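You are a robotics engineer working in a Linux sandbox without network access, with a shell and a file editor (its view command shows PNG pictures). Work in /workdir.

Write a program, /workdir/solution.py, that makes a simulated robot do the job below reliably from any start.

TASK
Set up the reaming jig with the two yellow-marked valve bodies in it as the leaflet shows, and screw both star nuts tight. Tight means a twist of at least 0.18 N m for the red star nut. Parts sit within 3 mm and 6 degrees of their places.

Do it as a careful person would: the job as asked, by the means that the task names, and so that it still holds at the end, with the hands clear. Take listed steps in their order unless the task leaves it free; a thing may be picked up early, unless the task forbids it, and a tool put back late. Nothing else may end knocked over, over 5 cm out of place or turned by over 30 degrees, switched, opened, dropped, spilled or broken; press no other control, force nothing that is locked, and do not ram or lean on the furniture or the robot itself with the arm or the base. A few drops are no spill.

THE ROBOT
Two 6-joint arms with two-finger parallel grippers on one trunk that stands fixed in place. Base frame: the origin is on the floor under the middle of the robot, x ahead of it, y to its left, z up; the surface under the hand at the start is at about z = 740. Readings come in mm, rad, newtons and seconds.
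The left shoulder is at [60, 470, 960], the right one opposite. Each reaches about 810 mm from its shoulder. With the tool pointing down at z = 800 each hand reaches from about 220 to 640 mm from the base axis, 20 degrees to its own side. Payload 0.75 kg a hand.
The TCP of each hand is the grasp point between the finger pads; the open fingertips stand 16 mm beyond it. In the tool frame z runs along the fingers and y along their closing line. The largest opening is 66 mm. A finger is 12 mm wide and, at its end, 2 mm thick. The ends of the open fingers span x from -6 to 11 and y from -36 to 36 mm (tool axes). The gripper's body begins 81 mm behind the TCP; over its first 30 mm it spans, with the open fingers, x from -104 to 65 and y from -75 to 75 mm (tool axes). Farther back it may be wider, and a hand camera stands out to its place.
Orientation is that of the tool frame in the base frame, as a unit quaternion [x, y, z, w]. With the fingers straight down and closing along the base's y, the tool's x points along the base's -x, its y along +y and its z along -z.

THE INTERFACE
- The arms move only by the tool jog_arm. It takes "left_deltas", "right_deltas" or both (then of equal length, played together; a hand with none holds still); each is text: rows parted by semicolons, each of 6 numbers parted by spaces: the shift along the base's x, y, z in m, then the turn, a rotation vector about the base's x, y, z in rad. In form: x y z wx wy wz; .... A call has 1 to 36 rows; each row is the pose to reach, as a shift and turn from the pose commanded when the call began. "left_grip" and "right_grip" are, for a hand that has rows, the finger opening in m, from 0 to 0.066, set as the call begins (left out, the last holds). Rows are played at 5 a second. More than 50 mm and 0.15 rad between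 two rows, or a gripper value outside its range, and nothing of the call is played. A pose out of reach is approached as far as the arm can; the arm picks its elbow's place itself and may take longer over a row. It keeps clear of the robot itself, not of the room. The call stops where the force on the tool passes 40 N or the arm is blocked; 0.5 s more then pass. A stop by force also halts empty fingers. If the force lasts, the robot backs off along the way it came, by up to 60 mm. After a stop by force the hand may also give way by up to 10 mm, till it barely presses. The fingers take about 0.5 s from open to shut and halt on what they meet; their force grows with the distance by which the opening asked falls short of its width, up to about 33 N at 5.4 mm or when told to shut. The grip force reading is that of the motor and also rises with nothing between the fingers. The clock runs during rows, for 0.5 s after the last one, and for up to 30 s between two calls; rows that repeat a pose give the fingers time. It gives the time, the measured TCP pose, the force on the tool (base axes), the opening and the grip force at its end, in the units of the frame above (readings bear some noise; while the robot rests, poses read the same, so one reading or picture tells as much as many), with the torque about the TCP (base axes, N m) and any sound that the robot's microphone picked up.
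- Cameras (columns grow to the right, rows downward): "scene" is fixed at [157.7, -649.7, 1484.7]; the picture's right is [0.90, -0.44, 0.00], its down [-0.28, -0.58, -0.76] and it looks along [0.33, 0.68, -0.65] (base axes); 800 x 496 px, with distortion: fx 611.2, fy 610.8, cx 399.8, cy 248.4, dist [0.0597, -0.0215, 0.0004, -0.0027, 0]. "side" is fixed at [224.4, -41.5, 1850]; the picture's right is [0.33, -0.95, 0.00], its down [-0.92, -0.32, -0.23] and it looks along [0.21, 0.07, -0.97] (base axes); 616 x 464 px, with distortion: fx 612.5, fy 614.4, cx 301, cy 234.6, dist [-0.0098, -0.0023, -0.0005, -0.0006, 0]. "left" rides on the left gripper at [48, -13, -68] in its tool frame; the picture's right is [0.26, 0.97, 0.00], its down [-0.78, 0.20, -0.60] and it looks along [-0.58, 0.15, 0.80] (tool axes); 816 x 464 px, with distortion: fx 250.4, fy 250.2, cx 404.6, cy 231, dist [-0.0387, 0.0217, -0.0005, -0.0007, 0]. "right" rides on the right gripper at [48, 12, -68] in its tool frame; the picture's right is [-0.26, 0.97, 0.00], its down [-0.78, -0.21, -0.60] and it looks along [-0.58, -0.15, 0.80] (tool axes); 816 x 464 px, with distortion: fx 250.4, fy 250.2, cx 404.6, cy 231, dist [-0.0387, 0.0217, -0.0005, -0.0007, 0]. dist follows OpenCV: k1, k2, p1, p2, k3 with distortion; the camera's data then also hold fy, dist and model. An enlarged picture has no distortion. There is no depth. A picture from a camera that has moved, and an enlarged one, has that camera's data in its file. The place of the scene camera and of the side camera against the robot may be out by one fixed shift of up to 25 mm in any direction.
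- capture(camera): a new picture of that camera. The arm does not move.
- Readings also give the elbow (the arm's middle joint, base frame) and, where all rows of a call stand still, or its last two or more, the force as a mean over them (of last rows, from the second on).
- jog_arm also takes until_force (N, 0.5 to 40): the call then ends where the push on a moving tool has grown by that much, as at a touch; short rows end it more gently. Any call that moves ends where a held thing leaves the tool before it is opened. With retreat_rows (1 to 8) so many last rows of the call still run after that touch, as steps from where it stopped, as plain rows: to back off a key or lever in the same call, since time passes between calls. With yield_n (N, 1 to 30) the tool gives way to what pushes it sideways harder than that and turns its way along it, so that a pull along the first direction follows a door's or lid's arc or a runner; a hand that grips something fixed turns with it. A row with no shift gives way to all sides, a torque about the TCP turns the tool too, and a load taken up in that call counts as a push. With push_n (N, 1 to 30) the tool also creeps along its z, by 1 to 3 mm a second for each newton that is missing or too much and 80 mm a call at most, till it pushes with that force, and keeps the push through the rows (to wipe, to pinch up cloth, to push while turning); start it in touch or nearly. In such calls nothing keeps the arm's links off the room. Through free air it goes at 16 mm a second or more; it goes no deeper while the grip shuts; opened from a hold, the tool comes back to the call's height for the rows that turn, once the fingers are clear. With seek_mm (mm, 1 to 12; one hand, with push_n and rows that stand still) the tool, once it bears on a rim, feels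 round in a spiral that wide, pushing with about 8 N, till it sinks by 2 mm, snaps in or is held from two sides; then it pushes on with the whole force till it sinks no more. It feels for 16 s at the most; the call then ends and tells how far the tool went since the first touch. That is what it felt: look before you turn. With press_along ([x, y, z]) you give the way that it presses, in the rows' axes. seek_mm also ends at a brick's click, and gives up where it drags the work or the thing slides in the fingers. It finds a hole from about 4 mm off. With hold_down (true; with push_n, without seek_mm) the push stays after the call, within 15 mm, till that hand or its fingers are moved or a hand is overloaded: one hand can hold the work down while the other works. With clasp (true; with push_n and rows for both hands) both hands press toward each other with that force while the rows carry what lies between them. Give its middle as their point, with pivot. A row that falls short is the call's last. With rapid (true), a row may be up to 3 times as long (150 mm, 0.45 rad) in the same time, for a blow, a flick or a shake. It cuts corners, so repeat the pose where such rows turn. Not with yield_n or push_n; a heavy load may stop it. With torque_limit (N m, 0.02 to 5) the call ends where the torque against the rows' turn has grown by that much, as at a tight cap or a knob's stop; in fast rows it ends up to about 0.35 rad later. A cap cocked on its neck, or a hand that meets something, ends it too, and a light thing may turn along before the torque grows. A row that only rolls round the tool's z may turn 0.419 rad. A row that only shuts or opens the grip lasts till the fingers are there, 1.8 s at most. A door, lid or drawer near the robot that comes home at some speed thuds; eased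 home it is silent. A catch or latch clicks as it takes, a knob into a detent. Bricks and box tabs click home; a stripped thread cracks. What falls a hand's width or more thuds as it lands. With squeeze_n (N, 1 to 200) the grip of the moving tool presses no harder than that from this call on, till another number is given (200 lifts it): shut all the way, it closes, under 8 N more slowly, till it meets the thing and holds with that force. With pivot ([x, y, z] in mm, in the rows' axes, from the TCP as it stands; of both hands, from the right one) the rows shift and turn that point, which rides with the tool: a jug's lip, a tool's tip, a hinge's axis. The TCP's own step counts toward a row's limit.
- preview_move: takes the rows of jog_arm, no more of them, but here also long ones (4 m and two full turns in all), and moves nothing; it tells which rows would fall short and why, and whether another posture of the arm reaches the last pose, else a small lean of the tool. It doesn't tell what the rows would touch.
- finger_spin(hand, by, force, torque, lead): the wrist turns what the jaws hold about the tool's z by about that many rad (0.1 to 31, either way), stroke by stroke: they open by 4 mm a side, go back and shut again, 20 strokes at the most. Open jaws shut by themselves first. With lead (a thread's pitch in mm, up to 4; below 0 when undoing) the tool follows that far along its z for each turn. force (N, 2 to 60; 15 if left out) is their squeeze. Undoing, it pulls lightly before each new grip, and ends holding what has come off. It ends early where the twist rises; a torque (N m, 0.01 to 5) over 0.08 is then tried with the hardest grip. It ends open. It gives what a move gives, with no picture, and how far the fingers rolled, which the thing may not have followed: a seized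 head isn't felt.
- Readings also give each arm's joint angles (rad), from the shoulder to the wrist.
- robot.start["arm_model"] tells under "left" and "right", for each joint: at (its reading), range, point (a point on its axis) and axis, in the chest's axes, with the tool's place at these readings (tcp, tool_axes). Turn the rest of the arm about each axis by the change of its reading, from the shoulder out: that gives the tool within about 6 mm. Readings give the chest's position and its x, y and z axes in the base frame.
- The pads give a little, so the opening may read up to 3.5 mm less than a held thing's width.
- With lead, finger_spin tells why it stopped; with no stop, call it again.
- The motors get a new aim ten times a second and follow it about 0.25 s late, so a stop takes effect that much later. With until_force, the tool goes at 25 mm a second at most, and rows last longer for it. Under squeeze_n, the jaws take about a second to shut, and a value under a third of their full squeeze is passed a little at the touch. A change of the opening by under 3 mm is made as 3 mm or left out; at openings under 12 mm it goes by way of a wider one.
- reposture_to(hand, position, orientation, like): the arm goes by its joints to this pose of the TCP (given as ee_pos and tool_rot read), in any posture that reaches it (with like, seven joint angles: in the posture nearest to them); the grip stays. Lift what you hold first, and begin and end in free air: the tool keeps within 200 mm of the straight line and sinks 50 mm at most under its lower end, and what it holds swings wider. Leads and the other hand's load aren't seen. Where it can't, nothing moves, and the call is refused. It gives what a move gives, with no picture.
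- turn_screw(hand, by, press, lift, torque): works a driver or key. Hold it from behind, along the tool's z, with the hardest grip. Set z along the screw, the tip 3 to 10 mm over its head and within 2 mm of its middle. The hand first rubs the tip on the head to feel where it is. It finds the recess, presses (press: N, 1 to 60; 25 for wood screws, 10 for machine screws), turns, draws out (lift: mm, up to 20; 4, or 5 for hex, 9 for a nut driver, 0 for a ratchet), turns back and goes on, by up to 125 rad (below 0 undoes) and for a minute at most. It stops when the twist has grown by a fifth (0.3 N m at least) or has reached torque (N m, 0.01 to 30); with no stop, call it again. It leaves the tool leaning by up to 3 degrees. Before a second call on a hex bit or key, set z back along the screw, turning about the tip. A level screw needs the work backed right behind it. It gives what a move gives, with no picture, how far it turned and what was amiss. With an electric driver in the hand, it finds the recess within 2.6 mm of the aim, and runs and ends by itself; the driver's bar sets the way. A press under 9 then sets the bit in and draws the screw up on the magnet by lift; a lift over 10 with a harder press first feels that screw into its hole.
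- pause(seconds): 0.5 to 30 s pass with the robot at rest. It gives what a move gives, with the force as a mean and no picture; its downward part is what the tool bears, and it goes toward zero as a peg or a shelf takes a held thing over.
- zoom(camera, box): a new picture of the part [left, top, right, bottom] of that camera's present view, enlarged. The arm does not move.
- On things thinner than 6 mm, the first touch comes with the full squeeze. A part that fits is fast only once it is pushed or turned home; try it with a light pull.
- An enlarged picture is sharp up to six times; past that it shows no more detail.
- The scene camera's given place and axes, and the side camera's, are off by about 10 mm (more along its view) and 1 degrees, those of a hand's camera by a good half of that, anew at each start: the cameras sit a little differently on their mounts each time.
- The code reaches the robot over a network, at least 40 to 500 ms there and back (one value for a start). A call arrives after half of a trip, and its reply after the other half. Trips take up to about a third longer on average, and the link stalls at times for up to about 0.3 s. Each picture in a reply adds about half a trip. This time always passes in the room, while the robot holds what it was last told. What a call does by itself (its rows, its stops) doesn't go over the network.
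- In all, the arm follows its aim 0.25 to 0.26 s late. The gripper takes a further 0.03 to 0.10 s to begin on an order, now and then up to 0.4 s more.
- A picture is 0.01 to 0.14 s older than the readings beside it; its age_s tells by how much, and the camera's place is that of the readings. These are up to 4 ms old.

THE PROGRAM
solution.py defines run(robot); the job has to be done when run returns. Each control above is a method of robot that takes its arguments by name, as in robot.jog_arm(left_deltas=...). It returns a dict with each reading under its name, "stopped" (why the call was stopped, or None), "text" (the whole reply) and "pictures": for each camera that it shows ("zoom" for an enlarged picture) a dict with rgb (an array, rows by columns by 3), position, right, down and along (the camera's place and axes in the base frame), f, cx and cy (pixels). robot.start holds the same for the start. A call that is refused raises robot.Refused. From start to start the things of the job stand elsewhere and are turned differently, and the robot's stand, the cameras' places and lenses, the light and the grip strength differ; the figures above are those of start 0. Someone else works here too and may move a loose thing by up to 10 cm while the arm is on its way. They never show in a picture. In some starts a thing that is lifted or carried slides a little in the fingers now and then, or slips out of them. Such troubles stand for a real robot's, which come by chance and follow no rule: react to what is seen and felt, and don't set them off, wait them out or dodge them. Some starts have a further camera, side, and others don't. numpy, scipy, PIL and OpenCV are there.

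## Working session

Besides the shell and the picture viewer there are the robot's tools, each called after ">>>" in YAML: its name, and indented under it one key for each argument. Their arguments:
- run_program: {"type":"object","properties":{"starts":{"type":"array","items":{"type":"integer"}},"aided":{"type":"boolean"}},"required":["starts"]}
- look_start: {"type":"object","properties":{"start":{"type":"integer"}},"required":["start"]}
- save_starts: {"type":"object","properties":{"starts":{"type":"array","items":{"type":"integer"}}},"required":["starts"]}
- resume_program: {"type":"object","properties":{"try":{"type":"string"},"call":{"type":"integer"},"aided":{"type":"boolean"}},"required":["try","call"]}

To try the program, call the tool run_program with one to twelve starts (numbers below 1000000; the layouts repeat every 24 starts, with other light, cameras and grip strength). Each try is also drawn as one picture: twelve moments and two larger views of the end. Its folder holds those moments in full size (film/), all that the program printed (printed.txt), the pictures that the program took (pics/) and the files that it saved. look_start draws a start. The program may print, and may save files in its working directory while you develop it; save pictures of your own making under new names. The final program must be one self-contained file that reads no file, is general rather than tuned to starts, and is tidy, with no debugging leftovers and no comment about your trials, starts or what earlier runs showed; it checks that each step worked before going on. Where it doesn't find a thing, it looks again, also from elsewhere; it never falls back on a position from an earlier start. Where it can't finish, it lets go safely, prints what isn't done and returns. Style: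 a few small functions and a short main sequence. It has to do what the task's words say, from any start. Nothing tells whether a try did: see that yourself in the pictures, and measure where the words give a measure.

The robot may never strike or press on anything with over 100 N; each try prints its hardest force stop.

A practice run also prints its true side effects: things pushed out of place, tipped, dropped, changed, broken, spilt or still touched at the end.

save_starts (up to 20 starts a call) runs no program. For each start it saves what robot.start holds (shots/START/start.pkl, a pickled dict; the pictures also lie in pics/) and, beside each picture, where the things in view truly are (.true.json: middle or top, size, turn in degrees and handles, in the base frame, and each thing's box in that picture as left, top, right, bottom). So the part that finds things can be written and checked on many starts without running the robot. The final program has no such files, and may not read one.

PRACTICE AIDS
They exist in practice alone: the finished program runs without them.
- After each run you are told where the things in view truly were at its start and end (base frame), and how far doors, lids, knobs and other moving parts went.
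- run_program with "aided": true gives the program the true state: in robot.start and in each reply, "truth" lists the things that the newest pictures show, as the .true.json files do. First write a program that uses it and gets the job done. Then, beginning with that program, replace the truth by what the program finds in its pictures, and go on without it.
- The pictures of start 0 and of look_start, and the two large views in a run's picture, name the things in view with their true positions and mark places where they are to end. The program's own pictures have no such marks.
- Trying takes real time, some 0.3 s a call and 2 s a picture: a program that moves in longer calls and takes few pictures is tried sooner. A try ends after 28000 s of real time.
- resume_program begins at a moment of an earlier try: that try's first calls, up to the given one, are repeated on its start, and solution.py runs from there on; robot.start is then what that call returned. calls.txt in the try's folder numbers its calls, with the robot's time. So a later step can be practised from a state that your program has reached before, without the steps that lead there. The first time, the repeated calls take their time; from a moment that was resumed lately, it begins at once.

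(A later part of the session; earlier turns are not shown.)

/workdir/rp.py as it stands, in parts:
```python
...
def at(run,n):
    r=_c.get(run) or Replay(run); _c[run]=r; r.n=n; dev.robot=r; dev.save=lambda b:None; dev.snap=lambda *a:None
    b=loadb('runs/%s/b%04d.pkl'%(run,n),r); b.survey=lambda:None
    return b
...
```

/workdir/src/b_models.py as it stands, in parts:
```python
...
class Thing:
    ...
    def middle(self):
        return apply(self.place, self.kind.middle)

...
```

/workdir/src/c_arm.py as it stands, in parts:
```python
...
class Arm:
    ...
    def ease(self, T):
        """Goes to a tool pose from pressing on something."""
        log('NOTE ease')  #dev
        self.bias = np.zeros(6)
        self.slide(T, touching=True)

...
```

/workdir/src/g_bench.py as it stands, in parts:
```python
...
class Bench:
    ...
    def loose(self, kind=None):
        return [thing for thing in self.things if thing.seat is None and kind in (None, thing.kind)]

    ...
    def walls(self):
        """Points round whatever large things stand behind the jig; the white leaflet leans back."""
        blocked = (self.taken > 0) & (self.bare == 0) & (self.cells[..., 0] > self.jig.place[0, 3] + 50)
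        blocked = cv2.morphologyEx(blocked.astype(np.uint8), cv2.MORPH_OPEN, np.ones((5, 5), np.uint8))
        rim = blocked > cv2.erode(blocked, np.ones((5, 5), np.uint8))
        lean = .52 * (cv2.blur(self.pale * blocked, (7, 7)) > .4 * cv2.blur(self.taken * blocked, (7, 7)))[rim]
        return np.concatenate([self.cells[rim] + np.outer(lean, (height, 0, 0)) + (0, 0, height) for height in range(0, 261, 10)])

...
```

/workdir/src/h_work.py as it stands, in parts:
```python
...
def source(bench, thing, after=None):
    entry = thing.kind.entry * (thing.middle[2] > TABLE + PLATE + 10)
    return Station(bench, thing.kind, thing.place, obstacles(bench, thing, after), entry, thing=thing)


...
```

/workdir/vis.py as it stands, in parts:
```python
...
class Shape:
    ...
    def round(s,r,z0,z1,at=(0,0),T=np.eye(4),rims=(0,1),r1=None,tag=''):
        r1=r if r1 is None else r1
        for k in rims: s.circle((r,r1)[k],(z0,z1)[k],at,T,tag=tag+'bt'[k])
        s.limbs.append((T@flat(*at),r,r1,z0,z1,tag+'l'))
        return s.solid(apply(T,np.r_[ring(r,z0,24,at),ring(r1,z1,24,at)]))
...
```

```bash
cd /workdir; cat src/f_plan.py; cat src/b_models.py
```

```text
from d_see import *  #dev


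# ---------------------------------------------------------------- choosing grasps and ways

LEANS = np.radians([0] + [k * lean for lean in (8, 16, 23, 30, 37, 41, 45, 50, 55, 67, 80, 90, 127, 135, 143) for k in (1, -1)] + [180])
PAD = np.array([PAD_X, 0, TIP - 3])
TAKING_PLAY, PUTTING_PLAY, EXTRA_MOVE = 14., 6., 2.5
Move = namedtuple('Move', 'source target arm width grasp take put cost')


@lru_cache
def grasps(kind):
    """The ways to hold a thing: the tool's poses in the thing's frame, and the widths there."""
    tools = [tool_pose((0, 0, height + 3 * math.cos(lean) + 5 * abs(math.sin(lean))), yaw, lean) @ pose(-PAD)
             for (yaw, _, height), lean in product(kind.holds, LEANS)]
    return np.array(tools), np.repeat([width for _, width, _ in kind.holds], len(LEANS))


@lru_cache
def variants(kind, askew):
    """For each grasp, the tool's poses that give it and their extra costs.

    They differ by the thing's symmetry; askew, also by small turns that the thing follows as the fingers shut.
    """
    roll = 13 * DEG if kind.holds[0][2] > 5 else 5 * DEG
    tweaks = list(product((0, roll, -roll), (0, .33, -.33) if kind is VEE else (0,))) if askew else [(0, 0)]
    turns = np.array([spin(0, 0, 2 * PI * k / kind.turns) for k in range(kind.turns)])
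    tools = [turns[:, None] @ spin(0, 0, skew) @ grasps(kind)[0] @ pose(PAD) @ pose((0, 0, -9 * abs(r)), turn(r, 0, 0)) @ pose(-PAD)
             for r, skew in tweaks]
    return np.concatenate(tools).swapaxes(0, 1), np.repeat([1.5 * (r != 0) + 2.5 * (skew != 0) for r, skew in tweaks], kind.turns)


def room(arm, tool, gap, points, ceiling=25.):
    """How far the hand stays from the table and from the points."""
    fingers, palm, back = finger_shape(round(gap)), palm_shape(arm.side), inv(tool)
    tips = apply(tool, np.concatenate(fingers.corners[::2]))[:, 2].min()
    lowest = apply(tool, np.concatenate(palm.corners + fingers.corners[1::2]))[:, 2].min()
    points = points[points[:, 2] > min(tips - 1, lowest - ceiling)]
    inside = apply(back, points)
    return min(fingers.distance(inside[points[:, 2] > tips - 1], ceiling), palm.distance(inside, ceiling + 4) - 4,
               lowest - TABLE - 4, ceiling if tips > TABLE - 2.5 else -1)


def strain(arm, tools, rise):
    """How awkward it is for the arm to work at each of these tool poses and straight above it."""
    costs, fair = np.full(tools.shape[:-2], np.inf), (np.abs(tools[..., 2, 1]) < .4) & (tools[..., 2, 2] < 0)
    if fair.any():
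        tools = tools[fair]
        low, high = arm.solve(tools), arm.solve(raised(tools, rise))
        margin = np.minimum(np.minimum(low, high) - LOWEST, HIGHEST - np.maximum(low, high))
        sight = tools[:, 2, :3] @ unit(PAD - arm.mount[:3, 3])
        cost = (np.arccos(-tools[:, 2, 2].clip(-1, 1)) / (45 * DEG)) ** 2 + (np.maximum(0., sight + .75) / .35) ** 2
        cost += (np.maximum(1 - margin / .35, 0) ** 2).sum(1) * 1.5 + (np.maximum(1 - margin[:, 2] / .2, 0) * 2) ** 2 + (low[:, 5] / 4) ** 2
        possible = (margin.min(1) > 0) & (np.abs(low - high).max(1) < .6) & arm.aloft(tools, 15) & arm.aloft(tools @ pose((0, 0, -20)), 5)
        costs[fair] = np.where(possible, cost, np.inf)
    return costs


class Station:
    """A place where a thing is taken or put down, with the cost of each arm's grasps there.

    The costs start as the arm's strain alone; what tight room adds is worked out as it is needed.
    """

    def __init__(self, bench, kind, place, points, entry, play=TAKING_PLAY, seat=None, thing=None):
        self.arms, self.kind, self.place, self.play, self.seat, self.thing = bench.arms, kind, place, play, seat, thing
        self.entry, self.rise = entry, max(22., entry + 14)
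        self.points = points[norm(points[:, :2] - place[:2, 3], axis=1) < 280]
        self.own = apply(place, kind.shape.skin())
        tools, extra = variants(kind, thing is not None)
        self.tools, extra = place @ tools, extra + 3 * (place[2, 2] < .9)
        self.costs = np.concatenate([strain(arm, self.tools, self.rise) + extra + bench.grudge(arm, self.tools) for arm in self.arms])
        self.least, self.checked = self.costs.min(1), np.zeros(self.costs.shape, bool)

    def choice(self, k):
        """The arm, the grasp's number and the tool's pose of a row's cheapest variant."""
        side, index = divmod(k, len(self.tools))
        return self.arms[side], index, self.tools[index, self.costs[k].argmin()]

    def confirm(self, k):
        """Whether a row's cost is final; if not, works out more of it."""
        (arm, index, tool), best = self.choice(k), self.costs[k].argmin()
        if self.checked[k, best]:
            return True
        space = 12. if palm_shape(arm.side).distance(apply(inv(tool), self.own), 6) > 5 else 0.
        for height in (0, self.rise / 2):
            space = space > .5 and room(arm, raised(tool, height), grasps(self.kind)[1][index] + self.play, self.points, space)
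        self.costs[k, best] += (6 / (space + .5)) ** 2 - .23 if space > .5 else np.inf
        self.least[k], self.checked[k, best] = self.costs[k].min(), True
        return False

    def ease(self):
        """The cost of the best of all grasps here."""
        while self.least.min() < np.inf and not self.confirm(self.least.argmin()):
            pass
        return self.least.min()


def cheapest_chain(sources, stops, seat, direct):
    """By the costs as they stand: the legs from a source by way of stops to a seat, as (from, to, row)."""
    stations = [seat, *stops]
    table = np.array([station.least for station in stations])
    ahead = np.r_[0, np.full(len(stops), np.inf)]
    for _ in range(3):
        ahead[1:] = (table[1:] + (table + ahead[:, None]).min(0)).min(1) + EXTRA_MOVE
    table += ahead[:, None]
    choices = table if direct else np.r_[np.full_like(table[:1], np.inf), table[1:]]
    here, legs = min(sources, key=lambda source: (source.least + choices.min(0)).min()), []
    while here is not seat:
        total = choices + here.least
        if total.min() == np.inf:
            return []
        i, k = np.unravel_index(total.argmin(), total.shape)
        legs.append((here, stations[i], k))
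        here, choices = stations[i], table
    return legs


def route(sources, stops, seat, direct=True):
    """The first move on the cheapest way from one of the sources to a seat, with the cost of the whole way; or None."""
    while True:
        legs = cheapest_chain(sources, stops, seat, direct)
        if not legs:
            return None
        if all(station.confirm(k) for *ends, k in legs for station in ends):
            source, target, k = legs[0]
            (arm, index, take), put = source.choice(k), target.choice(k)[2]
            turned = source.costs[k].argmin() % source.kind.turns
            cost = sum(a.least[row] + b.least[row] + EXTRA_MOVE for a, b, row in legs) - EXTRA_MOVE
            return Move(source, target, arm, grasps(source.kind)[1][index], variants(source.kind, False)[0][index, turned], take, put, cost)
from a_geo import *  #dev


# ---------------------------------------------------------------- the hand and the things

TABLE, PLATE = 740., 20.
POCKET_DEPTH, VALVE_FOOT, STUD_TOP, THREAD, PITCH = 7., 13., 99., 6.9, 1.25
BRIDGE_FOOT = VALVE_FOOT + 51
BRIDGE_TOP = BRIDGE_FOOT + 12
POCKETS = [flat(x, y, 0, yaw) for x, y, yaw in
           [(x, 10, PI / 2) for x in (-77, -23, 23, 77)] + [(x, -17, 0) for x in (-50, 50)]]
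TIP, PAD_X = 16., 3.4


def pair(x, z):
    return [flat(-x, 10, z), flat(x, 10, z)]


def block(x0, x1, y0, y1, z0, z1):
    return np.array(list(product((x0, x1), (y0, y1), (z0, z1))), float)


@lru_cache
def finger_shape(gap):
    """The fingers in the tool frame, with the edges that the hand's camera sees."""
    hand = Shape()
    for k in (-1, 1):
        def finger(*points):
            return np.array([(x, k * (gap / 2 + y), z) for x, y, z in points])
        front, back = finger((8.5, .8, 16.8), (16.9, 18.9, -25)), finger((-1.6, 0, 16.8), (-24, 6.2, -45))
        for a, b in (front, back, finger((7.5, 0, 16.8), (-.6, 0, 16.8))):
            hand.line(a + .04 * (b - a), b - .04 * (b - a), .8)
        waist = finger((19, 5, -36), (19, 23, -36), (-21, 5, -36), (-21, 23, -36))
        hand.solid(finger((8.5, 0, 16.8), (8.5, .8, 16.8), (-1.6, 0, 16.8), (-1.6, .8, 16.8)), waist)
        hand.solid(waist, finger(*product((-28, 30), (6, 28), (-52, -60))), finger(*product((-22, 22), (6, 29), (-77,))))
    return hand


@lru_cache
def palm_shape(side):
    """The gripper's body and camera in the tool frame."""
    hand = Shape().solid(block(-22, 22, -77, 77, -101, -76), block(-38, 33, -25, 25, -101, -76))
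    hand.solid(block(30, 66, -12 - 13 * side, 12 - 13 * side, -96, -72))
    hand.solid(block(-116, -100, -26, 26, -122, -98), block(-75, -30, -26, 26, -138, -116))
    return hand.solid(block(-40, 35, -35, 35, -235, -101))


def studs_shape():
    studs = Shape()
    for T in pair(102, 0):
        studs.barrel(7, 0, 4, T).barrel(4, 4, STUD_TOP - 1, T, rims=()).circle(3.3, STUD_TOP, T)
    return studs


def jig_shape():
    jig = studs_shape().prism(rectangle(300, 100, -PLATE), [0, 0, PLATE], 3)
    for pocket in POCKETS:
        jig.loop(apply(pocket, rectangle(33.6, 17.6, 0)), 2)
    for k in (-1, 1):
        jig.circle(7.5, 0, flat(132 * k, 10))
        for y in (-39, 39):
            jig.prism(apply(flat(138 * k, y, 0, PI / 2), ring(5.4, 0, 6)), [0, 0, 3], 2)
    return jig


def vee_shape():
    face = np.array([(x, -7, z) for x, z in ((0, 0), (15, 0), (15, 26), (11, 26), (0, 15))], float)
    vee = Shape().prism(np.r_[face[1:], face[3:0:-1] * [-1, 1, 1]], [0, 14, 0], solid=False)
    return vee.solid(face, face * [1, -1, 1]).solid(face * [-1, 1, 1], face * [-1, -1, 1])


def pillar_shape():
    pillar = Shape().barrel(6, -14, 0, rims=()).barrel(10, 0, 5.3).barrel(6, 5.3, 73, rims=(1,))
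    return pillar.barrel(6, 73, 77, rims=(1,), r1=3.8)


def rack_shape():
    return Shape().prism(rectangle(100, 44, 0), [0, 0, 18], 3)


def valve_shape():
    valve = Shape().barrel(13.6, 38, 49.3, rims=()).barrel(13.6, 49.3, 51, rims=(1,), r1=12.2).circle(10.2, 51)
    valve.prism(ring(15.5, 28.2, 6)[:, [1, 0, 2]], [0, 0, 7.3]).solid(ring(12, 2), ring(12, 38))
    for yaw in (0, PI, -PI / 2):
        T = flat(0, 0, 12, yaw) @ spin(0, PI / 2, 0)
        valve.barrel(10.4, 12, 23, T, rims=()).barrel(11.2, 24, 36.2, T, rims=())
        valve.barrel(11.2, 36.2, 38, T, rims=(1,), r1=9.4).circle(7.3, 38, T)
    return valve


def bridge_shape():
    bridge = Shape().prism(rectangle(292, 40, 0), [0, 0, 12], 2)
    for k, (x, r) in product((-1, 1), ((132, 7.4), (102, 5.8), (50, 11.2))):
        bridge.circle(r, 12, flat(k * x, 0))
    return bridge


def bush_shape():
    bush = Shape().barrel(10, 0, 11).barrel(14.7, 11, 22.4, rims=(0,))
    return bush.circle(14.35, 22.9).circle(8.45, 23).circle(7.15, 22.4).circle(7.3, 0)


def washer_shape():
    return Shape().barrel(12, 0, 7.8).circle(5.3, 8)


def nut_shape():
    star = ring(1, 0, 56) * (16.45 + 1.5 * np.cos(np.arange(56) * PI / 4))[:, None]
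    nut = Shape().barrel(9.2, 0, 8.8, rims=(0,)).loop(star + [0, 0, 8.8], 9).loop(star + [0, 0, 18.1], 9)
    return nut.solid(ring(16.4, 8.8), ring(16.4, 18.1), ring(14, 19.8)).circle(8.8, 20).circle(5.3, 20)


ROUND = 48


class Kind:
    """A sort of thing. Its frame has the origin under its middle as it stands in the jig.

    turns: how many yaws are as good as each other; period: the yaw after which it looks the same;
    holds: (yaw of the closing line, width, height of the fingertips); entry: the way from first touch to its seat;
    tipped: turns that lay it on its other faces.
    """

    def __init__(self, name, shape, colour, period, turns=1, holds=(), seats=(), entry=0., weight=0., tipped=()):
        self.name, self.shape, self.colour, self.period, self.turns = name, shape, colour, period, turns
        self.holds, self.seats, self.entry, self.weight = holds, seats, entry, weight
        self.choice = 2 * PI / turns if turns < ROUND else 0
        self.corners = np.concatenate(shape.corners)
        self.middle = (self.corners.min(0) + self.corners.max(0)) / 2
        self.radius = norm(self.corners - self.middle, axis=1).max()
        self.rests = [self.rest(R) for R in (np.eye(4), *tipped)]

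    def rest(self, R):
        """The pose in which the thing, so turned, touches the ground above the origin."""
        return pose((*-apply(R, self.middle)[:2], -apply(R, self.corners)[:, 2].min())) @ R

    def turned(self, place, like, period=None):
        """Of the poses that look the same as this one, the nearest to another."""
        R, period = place[:3, :3].T @ like[:3, :3], self.period if period is None else period
        yaw = math.atan2(R[1, 0] - R[0, 1], R[0, 0] + R[1, 1])
        return place @ spin(0, 0, round(yaw / period) * period if period else yaw)


ON_FACE, ON_END, UPSIDE_DOWN = spin(PI / 2, 0, 0), spin(0, PI / 2, 0), spin(PI, 0, 0)
JIG = Kind('jig', jig_shape(), 'steel', 2 * PI)
RACK = Kind('rack', rack_shape(), 'steel', PI)
RACK_HOLES = [flat(-25, 0, 18), flat(25, 0, 18)]
FULL_RACK = Kind('full rack', rack_shape().add(pillar_shape(), RACK_HOLES[0]).add(pillar_shape(), RACK_HOLES[1]), 'steel', PI)
VEE = Kind('vee block', vee_shape(), 'black', PI, 2, [(PI / 2, 30, 15), (0, 14, 11.5)],
           [raised(pocket, -POCKET_DEPTH) for pocket in POCKETS], POCKET_DEPTH, .7, [ON_FACE, ON_END, UPSIDE_DOWN])
PILLAR = Kind('guide pillar', pillar_shape(), 'steel', 0, ROUND, [(0, 12, 30), (0, 12, 54)], pair(132, 0), 14, .8,
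              [spin(0, PI / 2 + .06, 0)])
VALVE = Kind('valve body', valve_shape(), 'brass', 2 * PI, 1, [(k * PI / 12, 27, 37.5) for k in range(24)],
             pair(50, VALVE_FOOT), 8, 2.)
BRIDGE = Kind('bridge plate', bridge_shape(), 'blue', PI, 2, [(0, 40, 2)], [flat(0, 10, BRIDGE_FOOT)],
              STUD_TOP - BRIDGE_FOOT, 3.4)
BUSH = Kind('guide bush', bush_shape(), 'steel', 0, ROUND, [(0, 30, 13)], pair(50, BRIDGE_TOP - 11), 11, .5, [ON_END, UPSIDE_DOWN])
WASHER = Kind('washer', washer_shape(), 'brass', 0, ROUND, [(0, 24, 2)], pair(102, BRIDGE_TOP), STUD_TOP - BRIDGE_TOP, .3)
NUT = Kind('star nut', nut_shape(), 'red', 0, ROUND, [(0, 35, 8.5)], pair(102, BRIDGE_TOP + 8 + THREAD), 8, .3, [ON_END, UPSIDE_DOWN])
STEPS = [VEE, PILLAR, VALVE, BRIDGE, BUSH, WASHER, NUT]


class Thing:
    """A thing at its place.

    doubt: how poorly it was seen; seat: its seat in the jig once it is built in; sunk: how far it is screwed down.
    """

    def __init__(self, kind, place, doubt=0.):
        self.kind, self.place, self.doubt, self.seat, self.sunk = kind, place, doubt, None, 0.

    @property
    def middle(self):
        return apply(self.place, self.kind.middle)

    @property
    def upright(self):
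        return self.place[2, 2] > .98

    def overlaps(self, other):
        return any(a.kind.shape.distance(apply(inv(a.place), [b.middle])) < 8 for a, b in ((self, other), (other, self)))
```

```bash
cd /workdir; grep -h "MOVE\|TROUBLE\|NOTE" runs/037_start146/log.txt | cut -c1-125 | awk '$1>230 && $1<560' | head -40; grep jig runs/037_start146/log.txt | head -1; cat t8.py | head -50; ls runs/037_start146 | grep pkl | tr '\n' ' '
```

```text
 242   444 MOVE guide pillar <545.6 320.8 759.2 y81.4 t0.5> [-132.0 10.0] <535.5 190.4 760.0 y-91.0 t0.0> left 12 0.14 <547.5
 265   486 MOVE valve body <348.1 272.2 740.8 y-135.0 t0.1> [50.0 10.0] <532.4 8.4 773.0 y-91.0 t0.0> left 27 1.72 <350.5 281
 288   527 MOVE valve body <482.3 -275.4 740.4 y10.5 t0.2> relay <348.0 -82.0 739.2 y-45.0 t0.0> right 27 3.73 <483.4 -272.1 
 299   555 NOTE DROP [433.2 -190.6 781.2]
 301   558 TROUBLE dropped
 301   558 NOTE lost <412.8 -157.7 786.4 y-21.8 t0.5>
 314   579 NOTE examined 3 0.80 <430.2 -191.5 739.3 y-18.9 t0.2> [0.0 -0.0 1.0] ([417.0, -213.0, 765.0], -17.0)
 314   579 MOVE valve body <430.2 -191.5 739.3 y-18.9 t0.2> relay <348.0 -82.0 739.2 y-45.0 t0.0> right 27 3.68 <431.9 -188.6
 331   624 MOVE valve body <349.4 -80.6 741.5 y-45.1 t0.3> [-50.0 10.0] <534.1 108.4 773.0 y-91.0 t0.0> left 27 1.15 <347.9 -
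 361   679 MOVE bridge plate <406.5 -26.2 740.3 y104.0 t0.1> [0.0 10.0] <533.2 58.4 824.0 y-91.0 t0.0> left 40 1.73 <406.0 -2
 389   722 MOVE guide bush <384.6 -214.7 740.9 y0.0 t0.2> relay <370.0 -30.0 740.0 y0.0 t0.0> right 30 2.94 <387.3 -212.7 769
 408   764 MOVE guide bush <371.8 -27.7 742.0 y15.1 t0.5> [-50.0 10.0] <534.1 108.4 825.0 y-91.0 t0.0> left 30 0.39 <371.6 -2
 433   811 MOVE guide bush <577.4 -145.6 739.7 y0.0 t0.4> [50.0 10.0] <532.4 8.4 825.0 y-91.0 t0.0> right 30 1.70 <573.6 -154
 454   860 MOVE washer <554.7 -403.5 739.4 y-0.0 t0.1> relay <360.0 -30.0 740.0 y0.0 t0.0> right 24 3.00 <558.1 -403.1 757.4 
 473   898 MOVE washer <361.1 -29.1 740.9 y45.4 t0.3> [-102.0 10.0] <535.0 160.4 836.0 y-91.0 t0.0> left 24 0.46 <360.9 -28.8
 502   949 TROUBLE no hand can take the washer
 502   949 TROUBLE no hand can take the washer
 502   949 TROUBLE no hand can take the washer
 502   949 TROUBLE no hand can take the washer
 502   949 NOTE step back washer True
 502   949 MOVE washer <535.0 160.4 836.0 y59.5 t0.0> relay <320.0 80.0 740.0 y0.0 t0.0> left 24 2.69 <536.1 159.3 855.0 y134
 520   980 MOVE guide bush <534.1 108.4 825.0 y28.5 t0.0> relay <420.0 40.0 740.0 y0.0 t0.0> left 30 3.05 <533.9 108.6 855.7 
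 530   997 NOTE DROP [447.5 52.0 831.4]
 532  1000 TROUBLE dropped
 532  1000 NOTE lost <418.3 39.3 805.2 y15.1 t0.1>
 545  1021 NOTE examined 3 0.87 <448.1 52.1 739.5 y-0.0 t0.2> [0.0 0.0 1.0] ([434.0, 43.0, 751.0], -176.0)
 545  1021 MOVE guide bush <532.4 8.4 825.0 y-45.9 t0.0> relay <390.0 130.0 740.0 y0.0 t0.0> left 30 4.23 <523.7 12.1 852.7 y
  17    26   jig score 0.87
# offline planning of whole job: t8.py layouts...
from devrun import *
import time,h_work
def plan(i):
    b=loadb('sv/%d.pkl'%i); out=[]; t0=time.time(); dev.quiet=True; n=[0]
    b.failures=[]; b.fallen=None; b.swings=[0]
    def do(bench,m):
        thing=m.source.thing; n[0]+=1
        tl=lambda T:int(np.degrees(tilt(T,DOWN))+.5)
        c=m.source.least.min()
        ask=norm(inv(thing.place)@m.take-m.grasp)>.01
        if m.cost>8.5 or ask or m.target.place[2,2]<.9 or (thing.kind is PILLAR and m.cost>2) or thing.place[2,2]<.9 or (m.target.seat is None and m.target.place[0,3]>430 and thing.kind is not PILLAR): out.append('%s(%d,%d)%s%s c%.1f t%d/%d%s'%(thing.kind.name.split()[-1][:4],*thing.place[:2,3],'>(%d,%d)'%tuple(m.target.place[:2,3]) if m.target.seat is None else '',m.arm.name[0],m.cost,tl(m.take),tl(m.put),'*'*int(ask)))
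        thing.place=m.target.place; thing.seat=m.target.seat
    h_work.carry=do; b.survey=lambda:None; b.search=lambda *a:None; dev.save=lambda b:None
    def screw(b,nut,tight):
        if tight:
            arm,g,lo,hi=plan_strokes(b,nut)
            if hi-lo<100*DEG: out.append('%s%d/%d'%(arm.name[0],np.degrees(tilt(g,DOWN)),np.degrees(hi-lo)))
    h_work.screw=screw; h_work.insist=lambda n,f,*a:f(*a)
    try: job(b)
    except Trouble as e: out.append('FAIL %s'%e)
    print(i,'%.0fs'%(time.time()-t0),'n%d'%n[0],'; '.join(out),flush=True)
if __name__=='__main__':
    from multiprocessing import Pool
    with Pool(2,maxtasksperchild=1) as p: p.map(plan,[int(a) for a in sys.argv[1:]] or range(24),1)
b0052.pkl b0073.pkl b0093.pkl b0111.pkl b0131.pkl b0153.pkl b0180.pkl b0214.pkl b0242.pkl b0265.pkl b0288.pkl b0301.pkl b0361.pkl b0389.pkl b0433.pkl b0454.pkl b0502.pkl b0581.pkl b0614.pkl b0625.pkl b0659.pkl b0681.pkl b0715.pkl b0732.pkl b0766.pkl b0844.pkl b0875.pkl b0888.pkl b0905.pkl b0931.pkl b0981.pkl b0997.pkl b1035.pkl rec.pkl 
```

```bash
cd /workdir; cat src/d_see.py; cat rp.py devrun.py
```

```text
from c_arm import *  #dev


# ---------------------------------------------------------------- finding things

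def colours(view):
    """Sorts the pixels by how they differ from the green mat."""
    tone = np.log(cv2.GaussianBlur(view.rgb.astype(np.float32), (0, 0), .7) + 10)
    hue = np.dstack([tone[..., 0] - tone[..., 1], tone[..., 2] - tone[..., 1], tone[..., 1]])
    green = (hue[..., 0] < -.15) & (hue[..., 1] < .03) & (view.rgb[..., 1] > 45)
    red, blue, light = np.moveaxis(hue - (np.median(hue[green], 0) if green.any() else (-.28, -.12, 4.9)), 2, 0)
    masks = {'mat': (np.hypot(red, blue) < .09) & (light > -.8), 'blue': (blue > .28) & (red < 0),
             'red': (red > .55) & (blue > -.08), 'brass': (blue < -.06) & (red > .1)}
    grey = ~np.any(list(masks.values()), 0)
    steel = grey & (light > -.65)
    return dict(masks, black=grey & (light < -.4), steel=steel, metal=steel | masks['brass'])


def camera(view):
    return view.arm.tool(view.q) @ view.arm.mount


def in_view(view, things):
    """The hand and the things as shapes with their poses before the camera."""
    back = inv(camera(view))
    return [(view.hand, inv(view.arm.mount))] + [(thing.kind.shape, back @ thing.place) for thing in things]


def grown(mask, pixels):
    return cv2.dilate(mask.view(np.uint8), np.ones((2 * pixels + 1,) * 2, np.uint8)) > 0


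def shrunk(mask, pixels):
    return ~grown(~mask, pixels)


def covered(view, shapes, grow):
    return grown(np.any([view.outline(shape, T) for shape, T in shapes], 0), grow)


def find_mount(views):
    """Where the camera sits on the hand, from the outlines of the fingers."""
    prior = spread(6, 6, 6, .012, .012, .012)
    told, fits = inv(views[0].arm.mount), []
    for view, x, y in product(views[:2], (-6, 0, 6), (-6, 0, 6)):
        fits.append(view.fit(view.hand, told, prior, (20, 8, 4), image=view.tones[..., 1].clip(0, 150), start=told @ flat(x, y)))
    start = max(fits, key=lambda fit: fit[1])[0]
    fits = [view.fit(view.hand, told, prior, (4, 2), start=start) for view in views]
    good = [untwist(inv(start) @ T) for T, share, _ in fits if share > .7]
    if not good:
        raise Trouble('the fingers do not show in the picture')
    return inv(start @ twist(np.median(good, 0)))


def blobs(mask, hidden, neck=3):
    """The separate patches of a mask, with their holes filled."""
    mask = cv2.morphologyEx((mask & ~hidden).astype(np.uint8), cv2.MORPH_CLOSE, np.ones((3, 3), np.uint8))
    mask = cv2.morphologyEx(mask, cv2.MORPH_OPEN, np.ones((neck, neck), np.uint8))
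    for contour in cv2.findContours(mask, cv2.RETR_EXTERNAL, cv2.CHAIN_APPROX_SIMPLE)[0]:
        if cv2.contourArea(contour) > 40:
            yield (cv2.drawContours(np.zeros_like(mask), [contour], 0, 1, -1) > 0) & ~hidden


def centre_of(mask):
    m = cv2.moments(mask.view(np.uint8), True)
    return np.array([m['m10'], m['m01']]) / max(m['m00'], 1)


def spot_of(view, mask, level):
    """The point at a height that shows in the middle of a patch."""
    eye = camera(view)
    ray = eye[:3, :3] @ view.ray(centre_of(mask))
    return eye[:3, 3] + ray * (level - eye[2, 3]) / min(ray[2], -.05)


def match(view, kind, blob, hidden, floor=TABLE):
    """Stands a thing on a floor so that its outline covers a patch. Gives how well it does, the pose and the share in view."""
    eye, area, rest = camera(view), np.count_nonzero(blob), kind.rests[0]
    back, level = inv(eye), floor + apply(rest, kind.middle)[2]

    def trial(x, y, yaw):
        place = flat(x, y, floor, yaw) @ rest
        mask = view.outline(kind.shape, back @ place) & ~hidden
        both = np.count_nonzero(mask & blob)
        return both / (area + np.count_nonzero(mask) - both), place, mask, np.array([x, y, yaw])

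    def centred(yaw):
        tried = trial(*target[:2], yaw)
        return trial(*(2 * target - spot_of(view, tried[2], level))[:2], yaw) if tried[0] > .1 else tried

    target = spot_of(view, blob, level)
    size = area * (apply(back, target)[2] / view.focal[0] / kind.radius) ** 2
    if not .25 < size < 8 or norm(target[:2] - eye[:2, 3]) > 2.2 * (eye[2, 3] - TABLE):
        return 0., None, 0.
    best = max(map(centred, np.arange(0, kind.period + 1e-6, PI / 9)), key=lambda tried: tried[0])
    steps = np.diag([kind.radius / 12, kind.radius / 12, .15 * (kind.period > 0)])
    for step in (2 * steps, steps, steps / 2, steps / 4, steps / 8) if best[0] > .3 else ():
        for move in (*step, *-step):
            while (tried := trial(*best[3] + turn(0, 0, best[3][2]) @ move))[0] > best[0]:
                best = tried
    whole = np.count_nonzero(view.outline(kind.shape, back @ best[1]))
    shown = view.inside(view.pixels(apply(back @ best[1], kind.corners))).mean()
    return best[0], best[1], shown * np.count_nonzero(best[2]) / max(whole, 1)


def fit_thing(view, kind, T, prior, reaches, others, start=None):
    """Fits a thing's edges, a star nut's with its lobes in several positions. Gives the share found and the pose."""
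    fits = []
    for R in [spin(0, 0, k * PI / 14) for k in range(4 if kind is NUT else 1)]:
        turned = adjoint(R.T) @ prior @ adjoint(R.T).T + spread(0, 0, 0, 0, 0, .1 * (kind is NUT))
        fit, share, _ = view.fit(kind.shape, T @ R, turned, reaches, others, start=None if start is None else start @ R, faint=2.5)
        fits.append((share, kind.turned(fit, T)))
    return max(fits, key=lambda fit: fit[0])


def refine(view, kind, place, others, slack=3., sink=2., lean=.008):
    """Fits a standing thing's edges. Gives its pose and the share of edges found."""
    eye = camera(view)
    T = inv(eye) @ place
    level = adjoint(inv(place) @ pose(apply(place, kind.middle)))
    prior = level @ spread(slack, slack, sink, lean, lean, slack / 20 if kind.period or place[2, 2] < .9 else 1e-4) @ level.T
    reach = min(12, max(3, slack * view.focal[0] / norm(T[:3, 3])))
    share, T = fit_thing(view, kind, T, prior, (reach, max(reach / 2, 2), 2), others)
    return eye @ T, share


def sightings(view, masks, kinds, known):
    """The things of these kinds that lie on the mat in a picture, apart from the known ones."""
    others, found = in_view(view, known), []
    hidden, back = covered(view, others, 3), inv(camera(view))
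    for colour in ('blue', 'red', 'brass', 'black', 'metal'):
        for blob in blobs(masks[colour], hidden):
            # Glare turns brass white, but never all of it.
            sort = colour if colour != 'metal' else 'brass' if masks['brass'][blob].mean() > .04 else 'steel'
            fits = [(*match(view, kind, blob, hidden), kind) for kind in kinds if kind.colour == sort]
            overlap, place, _, kind = max((fit for fit in fits if fit[2] > .55), key=lambda fit: fit[0], default=(0,) * 4)
            if overlap < .62:
                continue
            place, share = refine(view, kind, place, others)
            around = view.outline(kind.shape, back @ place, 6) & ~view.outline(kind.shape, back @ place, 2)
            free = np.count_nonzero(around & ~hidden) / (np.count_nonzero(around) + 1)
            if share > .45 and free > (.85 if kind is WASHER else .3) and masks['mat'][around & ~hidden].mean() > .6:
                found.append(Thing(kind, place, norm(apply(back, place[:3, 3])) / overlap ** 2 / free))
                hidden = hidden | view.outline(kind.shape, back @ place, 1)
    return found


def marks(view, T):
    """The pixels of the jig's plate that show sharp edges other than its own."""
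    own = np.zeros(view.rgb.shape[:2], bool)
    own[tuple(view.pixels(apply(T, view.visible(JIG.shape, T, ())[0])).round().astype(int).T[::-1])] = True
    sharp = np.abs(view.tones - cv2.GaussianBlur(view.tones, (0, 0), 2)).mean(2) > 6
    return sharp & view.outline(Shape().solid(block(-147, 147, -47, 49, -1, 0)), T) & ~grown(own, 3)


class Sight:
    """A patch in a picture that may be a thing, lying in whatever way."""

    def __init__(self, view, blob, hidden, others):
        self.view, self.blob, self.hidden, self.others, self.eye = view, blob, hidden, others, camera(view)

    @cached_property
    def edges(self):
        """For eight directions, how strong an edge runs that way through each pixel."""
        x, y = (cv2.Sobel(self.view.tones, cv2.CV_32F, *order) / 8 for order in ((1, 0), (0, 1)))
        power = np.array([((y * math.cos(a) - x * math.sin(a)) ** 2).mean(2) for a in np.arange(8) * PI / 8])
        return np.sqrt(power) * (power / (power + np.roll(power, 4, 0) + 1e-6)) ** 3 * ~self.hidden

    def trace(self, kind, place):
        """The directions, rows and columns of a thing's edges."""
        T = inv(self.eye) @ place
        points, ways = self.view.visible(kind.shape, T, ())
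        uv = self.view.pixels(apply(T, points))
        du, dv = (self.view.pixels(apply(T, points + ways)) - uv).T
        return np.round(np.arctan2(dv, du) * 8 / PI).astype(int) % 8, *uv.round().astype(int).T[::-1]

    def seek(self, kind, place):
        """Moves a thing's edges about over the picture's. Gives the best agreement and the pixel of its middle then."""
        k, v, u = (a[:, None, None] for a in self.trace(kind, place))
        steps, (width, height) = np.arange(-12, 13), self.view.size
        found = self.edges[k, (v + steps[:, None]).clip(0, height - 1), (u + steps).clip(0, width - 1)]
        scores = cv2.GaussianBlur((found / (found + 8)).sum(0) / (len(k) + 5), (0, 0), .7)
        _, best, _, shift = cv2.minMaxLoc(scores)
        return best, self.view.pixels(apply(inv(self.eye) @ place, kind.middle)) + shift - 12

    def explained(self, kind, place):
        """The share of the patch's edges that a thing's edges account for."""
        drawn, inside = np.zeros(self.edges.shape, bool), grown(self.blob, 3)
        drawn[self.trace(kind, place)] = True
        near = np.array([grown(drawn[k] | drawn[k - 1] | drawn[k - 7], 2)[inside] for k in range(8)])
        strength = self.edges[:, inside] ** 1.5
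        return (strength * near).sum() / strength.sum()

    def cover(self, kind, place):
        """How well a thing's outline agrees with the patch. Steel mirrors the mat, so its patch may lack parts."""
        mask = self.view.outline(kind.shape, inv(self.eye) @ place) & ~self.hidden
        lacking = (.4 if kind.colour == 'steel' else 1) * np.count_nonzero(mask & ~self.blob)
        return np.count_nonzero(mask & self.blob) / (np.count_nonzero(self.blob) + lacking)


def crossing(sights, pixels, level=None):
    """The point nearest to the rays through a pixel of each picture, at a given height or at any."""
    rays = [unit(sight.eye[:3, :3] @ sight.view.ray(pixel)) for sight, pixel in zip(sights, pixels)]
    weights = [np.eye(3) - np.outer(ray, ray) for ray in rays] + [spread(.001, .001, 100 if level else .001)]
    origins = [sight.eye[:3, 3] for sight in sights] + [np.array([0, 0, level or TABLE])]
    return np.linalg.solve(sum(weights), sum(W @ origin for W, origin in zip(weights, origins)))


def guess_poses(kind, sights, turns, floor=None):
    """Of these turns of a thing, the few that suit the pictures best, each at its best place: on a floor or anywhere."""
    guesses, centres, resting = [], [centre_of(sight.blob) for sight in sights], floor is not None
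    for R in turns:
        level = floor - ((kind.corners - kind.middle) @ R[2]).min() if resting else None
        place = pose(crossing(sights, centres, level), R) @ pose(-kind.middle)
        scores, pixels = zip(*(sight.seek(kind, place) for sight in sights))
        guesses.append((sum(scores), pose(crossing(sights, pixels, level), R) @ pose(-kind.middle)))
    return [(place, resting) for _, place in sorted(guesses, key=lambda guess: guess[0])[-(4 if resting else 8):]]


def pose_from(kind, sights, floor):
    """How a thing lies, from its patches in several pictures. Gives how well that fits, and the pose."""
    guesses, results = guess_poses(kind, sights, Rotation.random(500, random_state=1).as_matrix()), []
    for rest in kind.rests:
        yaws = np.arange(0, (kind.period if abs(rest[2, 2]) > .9 else 2 * PI) + .01, PI / 18)
        guesses += guess_poses(kind, sights, [turn(0, 0, yaw) @ rest[:3, :3] for yaw in yaws], floor)
    matches = [match(sight.view, kind, sight.blob, sight.hidden, floor) for sight in sights]
    for place, resting in guesses + [(place, True) for overlap, place, _ in matches if overlap > .5]:
        fits = [refine(sight.view, kind, place, sight.others, lean=.008 if resting else .1) for sight in sights]
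        place = max(fits, key=lambda fit: fit[1])[0]
        fits = [refine(sight.view, kind, place, sight.others, 1.5) for sight in sights]
        merits = [(share, sight.explained(kind, seen), sight.cover(kind, seen)) for sight, (seen, share) in zip(sights, fits)]
        results.append((np.mean(merits) + .04 * resting, place))
        dev.guesses.append((results[-1][0], np.mean(merits, 0), place, resting))  #dev
    return max(results, key=lambda result: result[0])


def calibrate(view, jig, shape, others, reach=8, start=None):
    """Fits the jig's edges and teaches the arm by them. Gives the jig's pose as the hand reckons it, or None."""
    arm = view.arm
    J, prior = arm.uncertainty(view.q, jig)
    expected = inv(camera(view)) @ jig
    fits = [view.fit(shape, expected, prior, (reach, reach / 2, 4, 2), others, start=start)]
    if 0 < fits[0][1] < .7:
        fits += [view.fit(shape, expected, prior, (wide, wide / 2, 4, 2), others, start=start) for wide in (2 * reach, 3 * reach)]
    T, share, posterior = max(fits, key=lambda fit: fit[1])
    shift = -untwist(inv(expected) @ T)
    log('   cal', share, shift[:3], np.degrees(shift[3:]), shift @ inv(prior) @ shift) if share else 0  #dev
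    if share < .5 or shift @ inv(prior) @ shift > 60:
        return None
    arm.learn(J, prior, shift, posterior)
    return camera(view) @ T


def find_jig(views):
    """The picture that shows the jig best and the jig's pose before that camera, or None."""
    fits = []
    for view in views:
        hand = in_view(view, [])
        hidden = covered(view, hand, 3)
        for blob in blobs(colours(view)['steel'], hidden, 9):
            overlap, place, shown = match(view, JIG, blob, hidden)
            for yaw, wide in product((0, PI), (1, 2)) if overlap > .6 and shown > .55 else ():
                T = inv(camera(view)) @ place @ flat(0, 0, 0, yaw)
                prior = wide ** 2 * spread(10, 10, 10, .04, .04, .04)
                T, share, _ = view.fit(JIG.shape, T, prior, (12 * wide, 8 * wide, 6, 4, 2), hand)
                fits.append((share * overlap ** .5, view, T))
    score, view, T = max(fits, key=lambda fit: fit[0], default=(0, None, None))
    log('  jig score', score)  #dev
    return (view, T) if score > .55 else None
# replay helpers
from devrun import *
from rec import Replay,End,unpack,load
import h_work,d_see,g_bench,glob
np.set_printoptions(precision=2,suppress=True,linewidth=170)
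_c={}
def at(run,n):
    r=_c.get(run) or Replay(run); _c[run]=r; r.n=n; dev.robot=r; dev.save=lambda b:None; dev.snap=lambda *a:None
    b=loadb('runs/%s/b%04d.pkl'%(run,n),r); b.survey=lambda:None
    return b
def draw(view,shape,T,h=60,others=(),size=320):
    c=view.pixels(apply(T,np.concatenate(shape.corners).mean(0))); k=size/2/h
    M=np.array([[-k,0,size/2+k*c[0]],[0,-k,size/2+k*c[1]]]); im=cv2.warpAffine(view.rgb[:,:,::-1].copy(),M,(size,size),flags=cv2.INTER_CUBIC)
    for u in view.pixels(apply(T,view.visible(shape,T,others)[0])): cv2.circle(im,tuple((M@[*u,1]*16).astype(int)),14,(255,0,255),-1,cv2.LINE_AA,4)
    return im
import sys,os,pickle,copyreg,traceback,json; sys.path[:0]=['/workdir','/workdir/src']
from h_work import *
from rec import Recorder,End
import b_models
KINDS={k.name:k for k in vars(b_models).values() if isinstance(k,Kind)}
def kind_of(n): return KINDS[n]
copyreg.pickle(Kind,lambda k:(kind_of,(k.name,)))
def snap(view,bench,tag,extra=(),without=None):
    im=view.rgb[:,:,::-1].copy(); J=getattr(view,'jig',None)
    ts=[(Thing(JIG,bench.jig.place if J is None else J),(0,255,255))]+[(t,(255,0,255)) for t in [*bench.things,*bench.carried(view),*extra] if t is not without]
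    al=in_view(view,[t for t,_ in ts])
    for k,(t,c) in enumerate(ts):
        T=al[k+1][1]; P,_=view.visible(t.kind.shape,T,al[:k+1]+al[k+2:])
        for u in view.pixels(apply(T,P)): cv2.circle(im,(int(u[0]*16),int(u[1]*16)),5,c,-1,cv2.LINE_AA,4)
    cv2.imwrite('s%04d_%s.jpg'%(dev.robot.n,tag),im[::-1,::-1],[1,92])
dev.snap=snap
def save(bench):
    bench.__dict__.pop('survey',None)
    rs=[a.robot for a in bench.arms]
    for a in bench.arms: a.robot=None
    pickle.dump(bench,open('b%04d.pkl'%dev.robot.n,'wb'))
    for a,r in zip(bench.arms,rs): a.robot=r
dev.save=save
def loadb(path,robot=None):
    b=pickle.load(open(path,'rb'))
    for a,o in zip(b.arms,b.arms[::-1]):
        a.robot=robot; a.partner=o
        if not hasattr(a,'adrift'): a.adrift=True; a.slack=a.slack*0
    b.arms=tuple(b.arms); b.__dict__.setdefault("upset",set())
    for t in b.things:
        if not hasattr(t,'sunk'): t.sunk=0.
        if t.seat is not None: t.seat=min(t.kind.seats,key=lambda s:norm(s-t.seat))
    return b
def begin(robot):
    robot=dev.robot=Recorder(robot); dev.f=open('log.txt','w')
    if robot.start['t']>0:
        run,n,*m=open('/workdir/resume.txt').read().split(); robot.n=int((m or [n])[0])
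        b=loadb('/workdir/runs/%s/b%04d.pkl'%(run,int(n)),robot)
        for a in b.arms if m else (): a.read(robot.start); a.aim=a.q-a.give(a.q)[0]; a.adrift=True
        return robot,b
    return robot,None
dev.nuts=lambda: [(t['centre'],t['yaw']) for t in dev.robot.truth or [] if 'nut' in t['name']]

def truth(kind,place):
    ts=[t for t in dev.robot.truth or [] if kind.name.split()[-1] in t['name']] if dev.robot and place is not None else []
    return min(((t['centre'],t['yaw']) for t in ts),key=lambda c:norm(c[0]-apply(place,kind.middle)),default='')
dev.truth=truth
```

```bash
cd /workdir; cat > t44.py <<'E'
from rp import *
import sys
dev.quiet=True
run='037_start146'
for n in (242,265,288,361,389,454,502):
    b=at(run,n)
    w=[t for t in b.loose(WASHER) if t.middle[0]>580 and t.middle[1]>-200]
    if not w: print(n,'none',[t.middle for t in b.loose(WASHER)]); continue
    t=w[0]
    print(n,t.middle,'now %.1f'%source(b,t).ease(),[(k.name[:6],round(source(b,t,k).ease(),1)) for k in STEPS[:6]])
print(b.jig.place[:3,3]); 
w=b.walls(); w=w[(w[:,2]<745)&(np.abs(w[:,1]+50)<120)]; print(w[np.argsort(w[:,0])][:8])
print([(t.kind.name,t.middle) for t in b.loose()])
E
OMP_NUM_THREADS=1 python t44.py
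```

```text
242 [619.25 -51.96 743.88] now inf [('vee bl', np.float64(inf)), ('guide ', np.float64(inf)), ('valve ', np.float64(inf)), ('bridge', np.float64(inf)), ('guide ', np.float64(inf)), ('washer', np.float64(inf))]
265 [619.25 -51.96 743.88] now inf [('vee bl', np.float64(inf)), ('guide ', np.float64(inf)), ('valve ', np.float64(inf)), ('bridge', np.float64(inf)), ('guide ', np.float64(inf)), ('washer', np.float64(inf))]
288 [619.25 -51.96 743.88] now inf [('vee bl', np.float64(inf)), ('guide ', np.float64(inf)), ('valve ', np.float64(inf)), ('bridge', np.float64(inf)), ('guide ', np.float64(inf)), ('washer', np.float64(inf))]
361 [619.25 -51.96 743.88] now inf [('vee bl', np.float64(inf)), ('guide ', np.float64(inf)), ('valve ', np.float64(inf)), ('bridge', np.float64(inf)), ('guide ', np.float64(inf)), ('washer', np.float64(inf))]
389 [619.25 -51.96 743.88] now inf [('vee bl', np.float64(inf)), ('guide ', np.float64(inf)), ('valve ', np.float64(inf)), ('bridge', np.float64(inf)), ('guide ', np.float64(inf)), ('washer', np.float64(inf))]
454 [619.25 -51.96 743.88] now inf [('vee bl', np.float64(inf)), ('guide ', np.float64(inf)), ('valve ', np.float64(inf)), ('bridge', np.float64(inf)), ('guide ', np.float64(inf)), ('washer', np.float64(inf))]
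502 [619.25 -51.96 743.88] now inf [('vee bl', np.float64(inf)), ('guide ', np.float64(inf)), ('valve ', np.float64(inf)), ('bridge', np.float64(inf)), ('guide ', np.float64(inf)), ('washer', np.float64(inf))]
[523.25  58.55 760.  ]
[[740. -10. 740.]
 [740.   0. 740.]
 [740.  10. 740.]
 [740.  20. 740.]
 [740.  30. 740.]
 [740.  40. 740.]
 [740.  50. 740.]
 [740.  60. 740.]]
[('star nut', array([311.91,  37.65, 750.1 ])), ('rack', array([546.93, 346.37, 750.85])), ('star nut', array([ 656.41, -221.93,  748.21])), ('washer', array([619.25, -51.96, 743.88]))]
```

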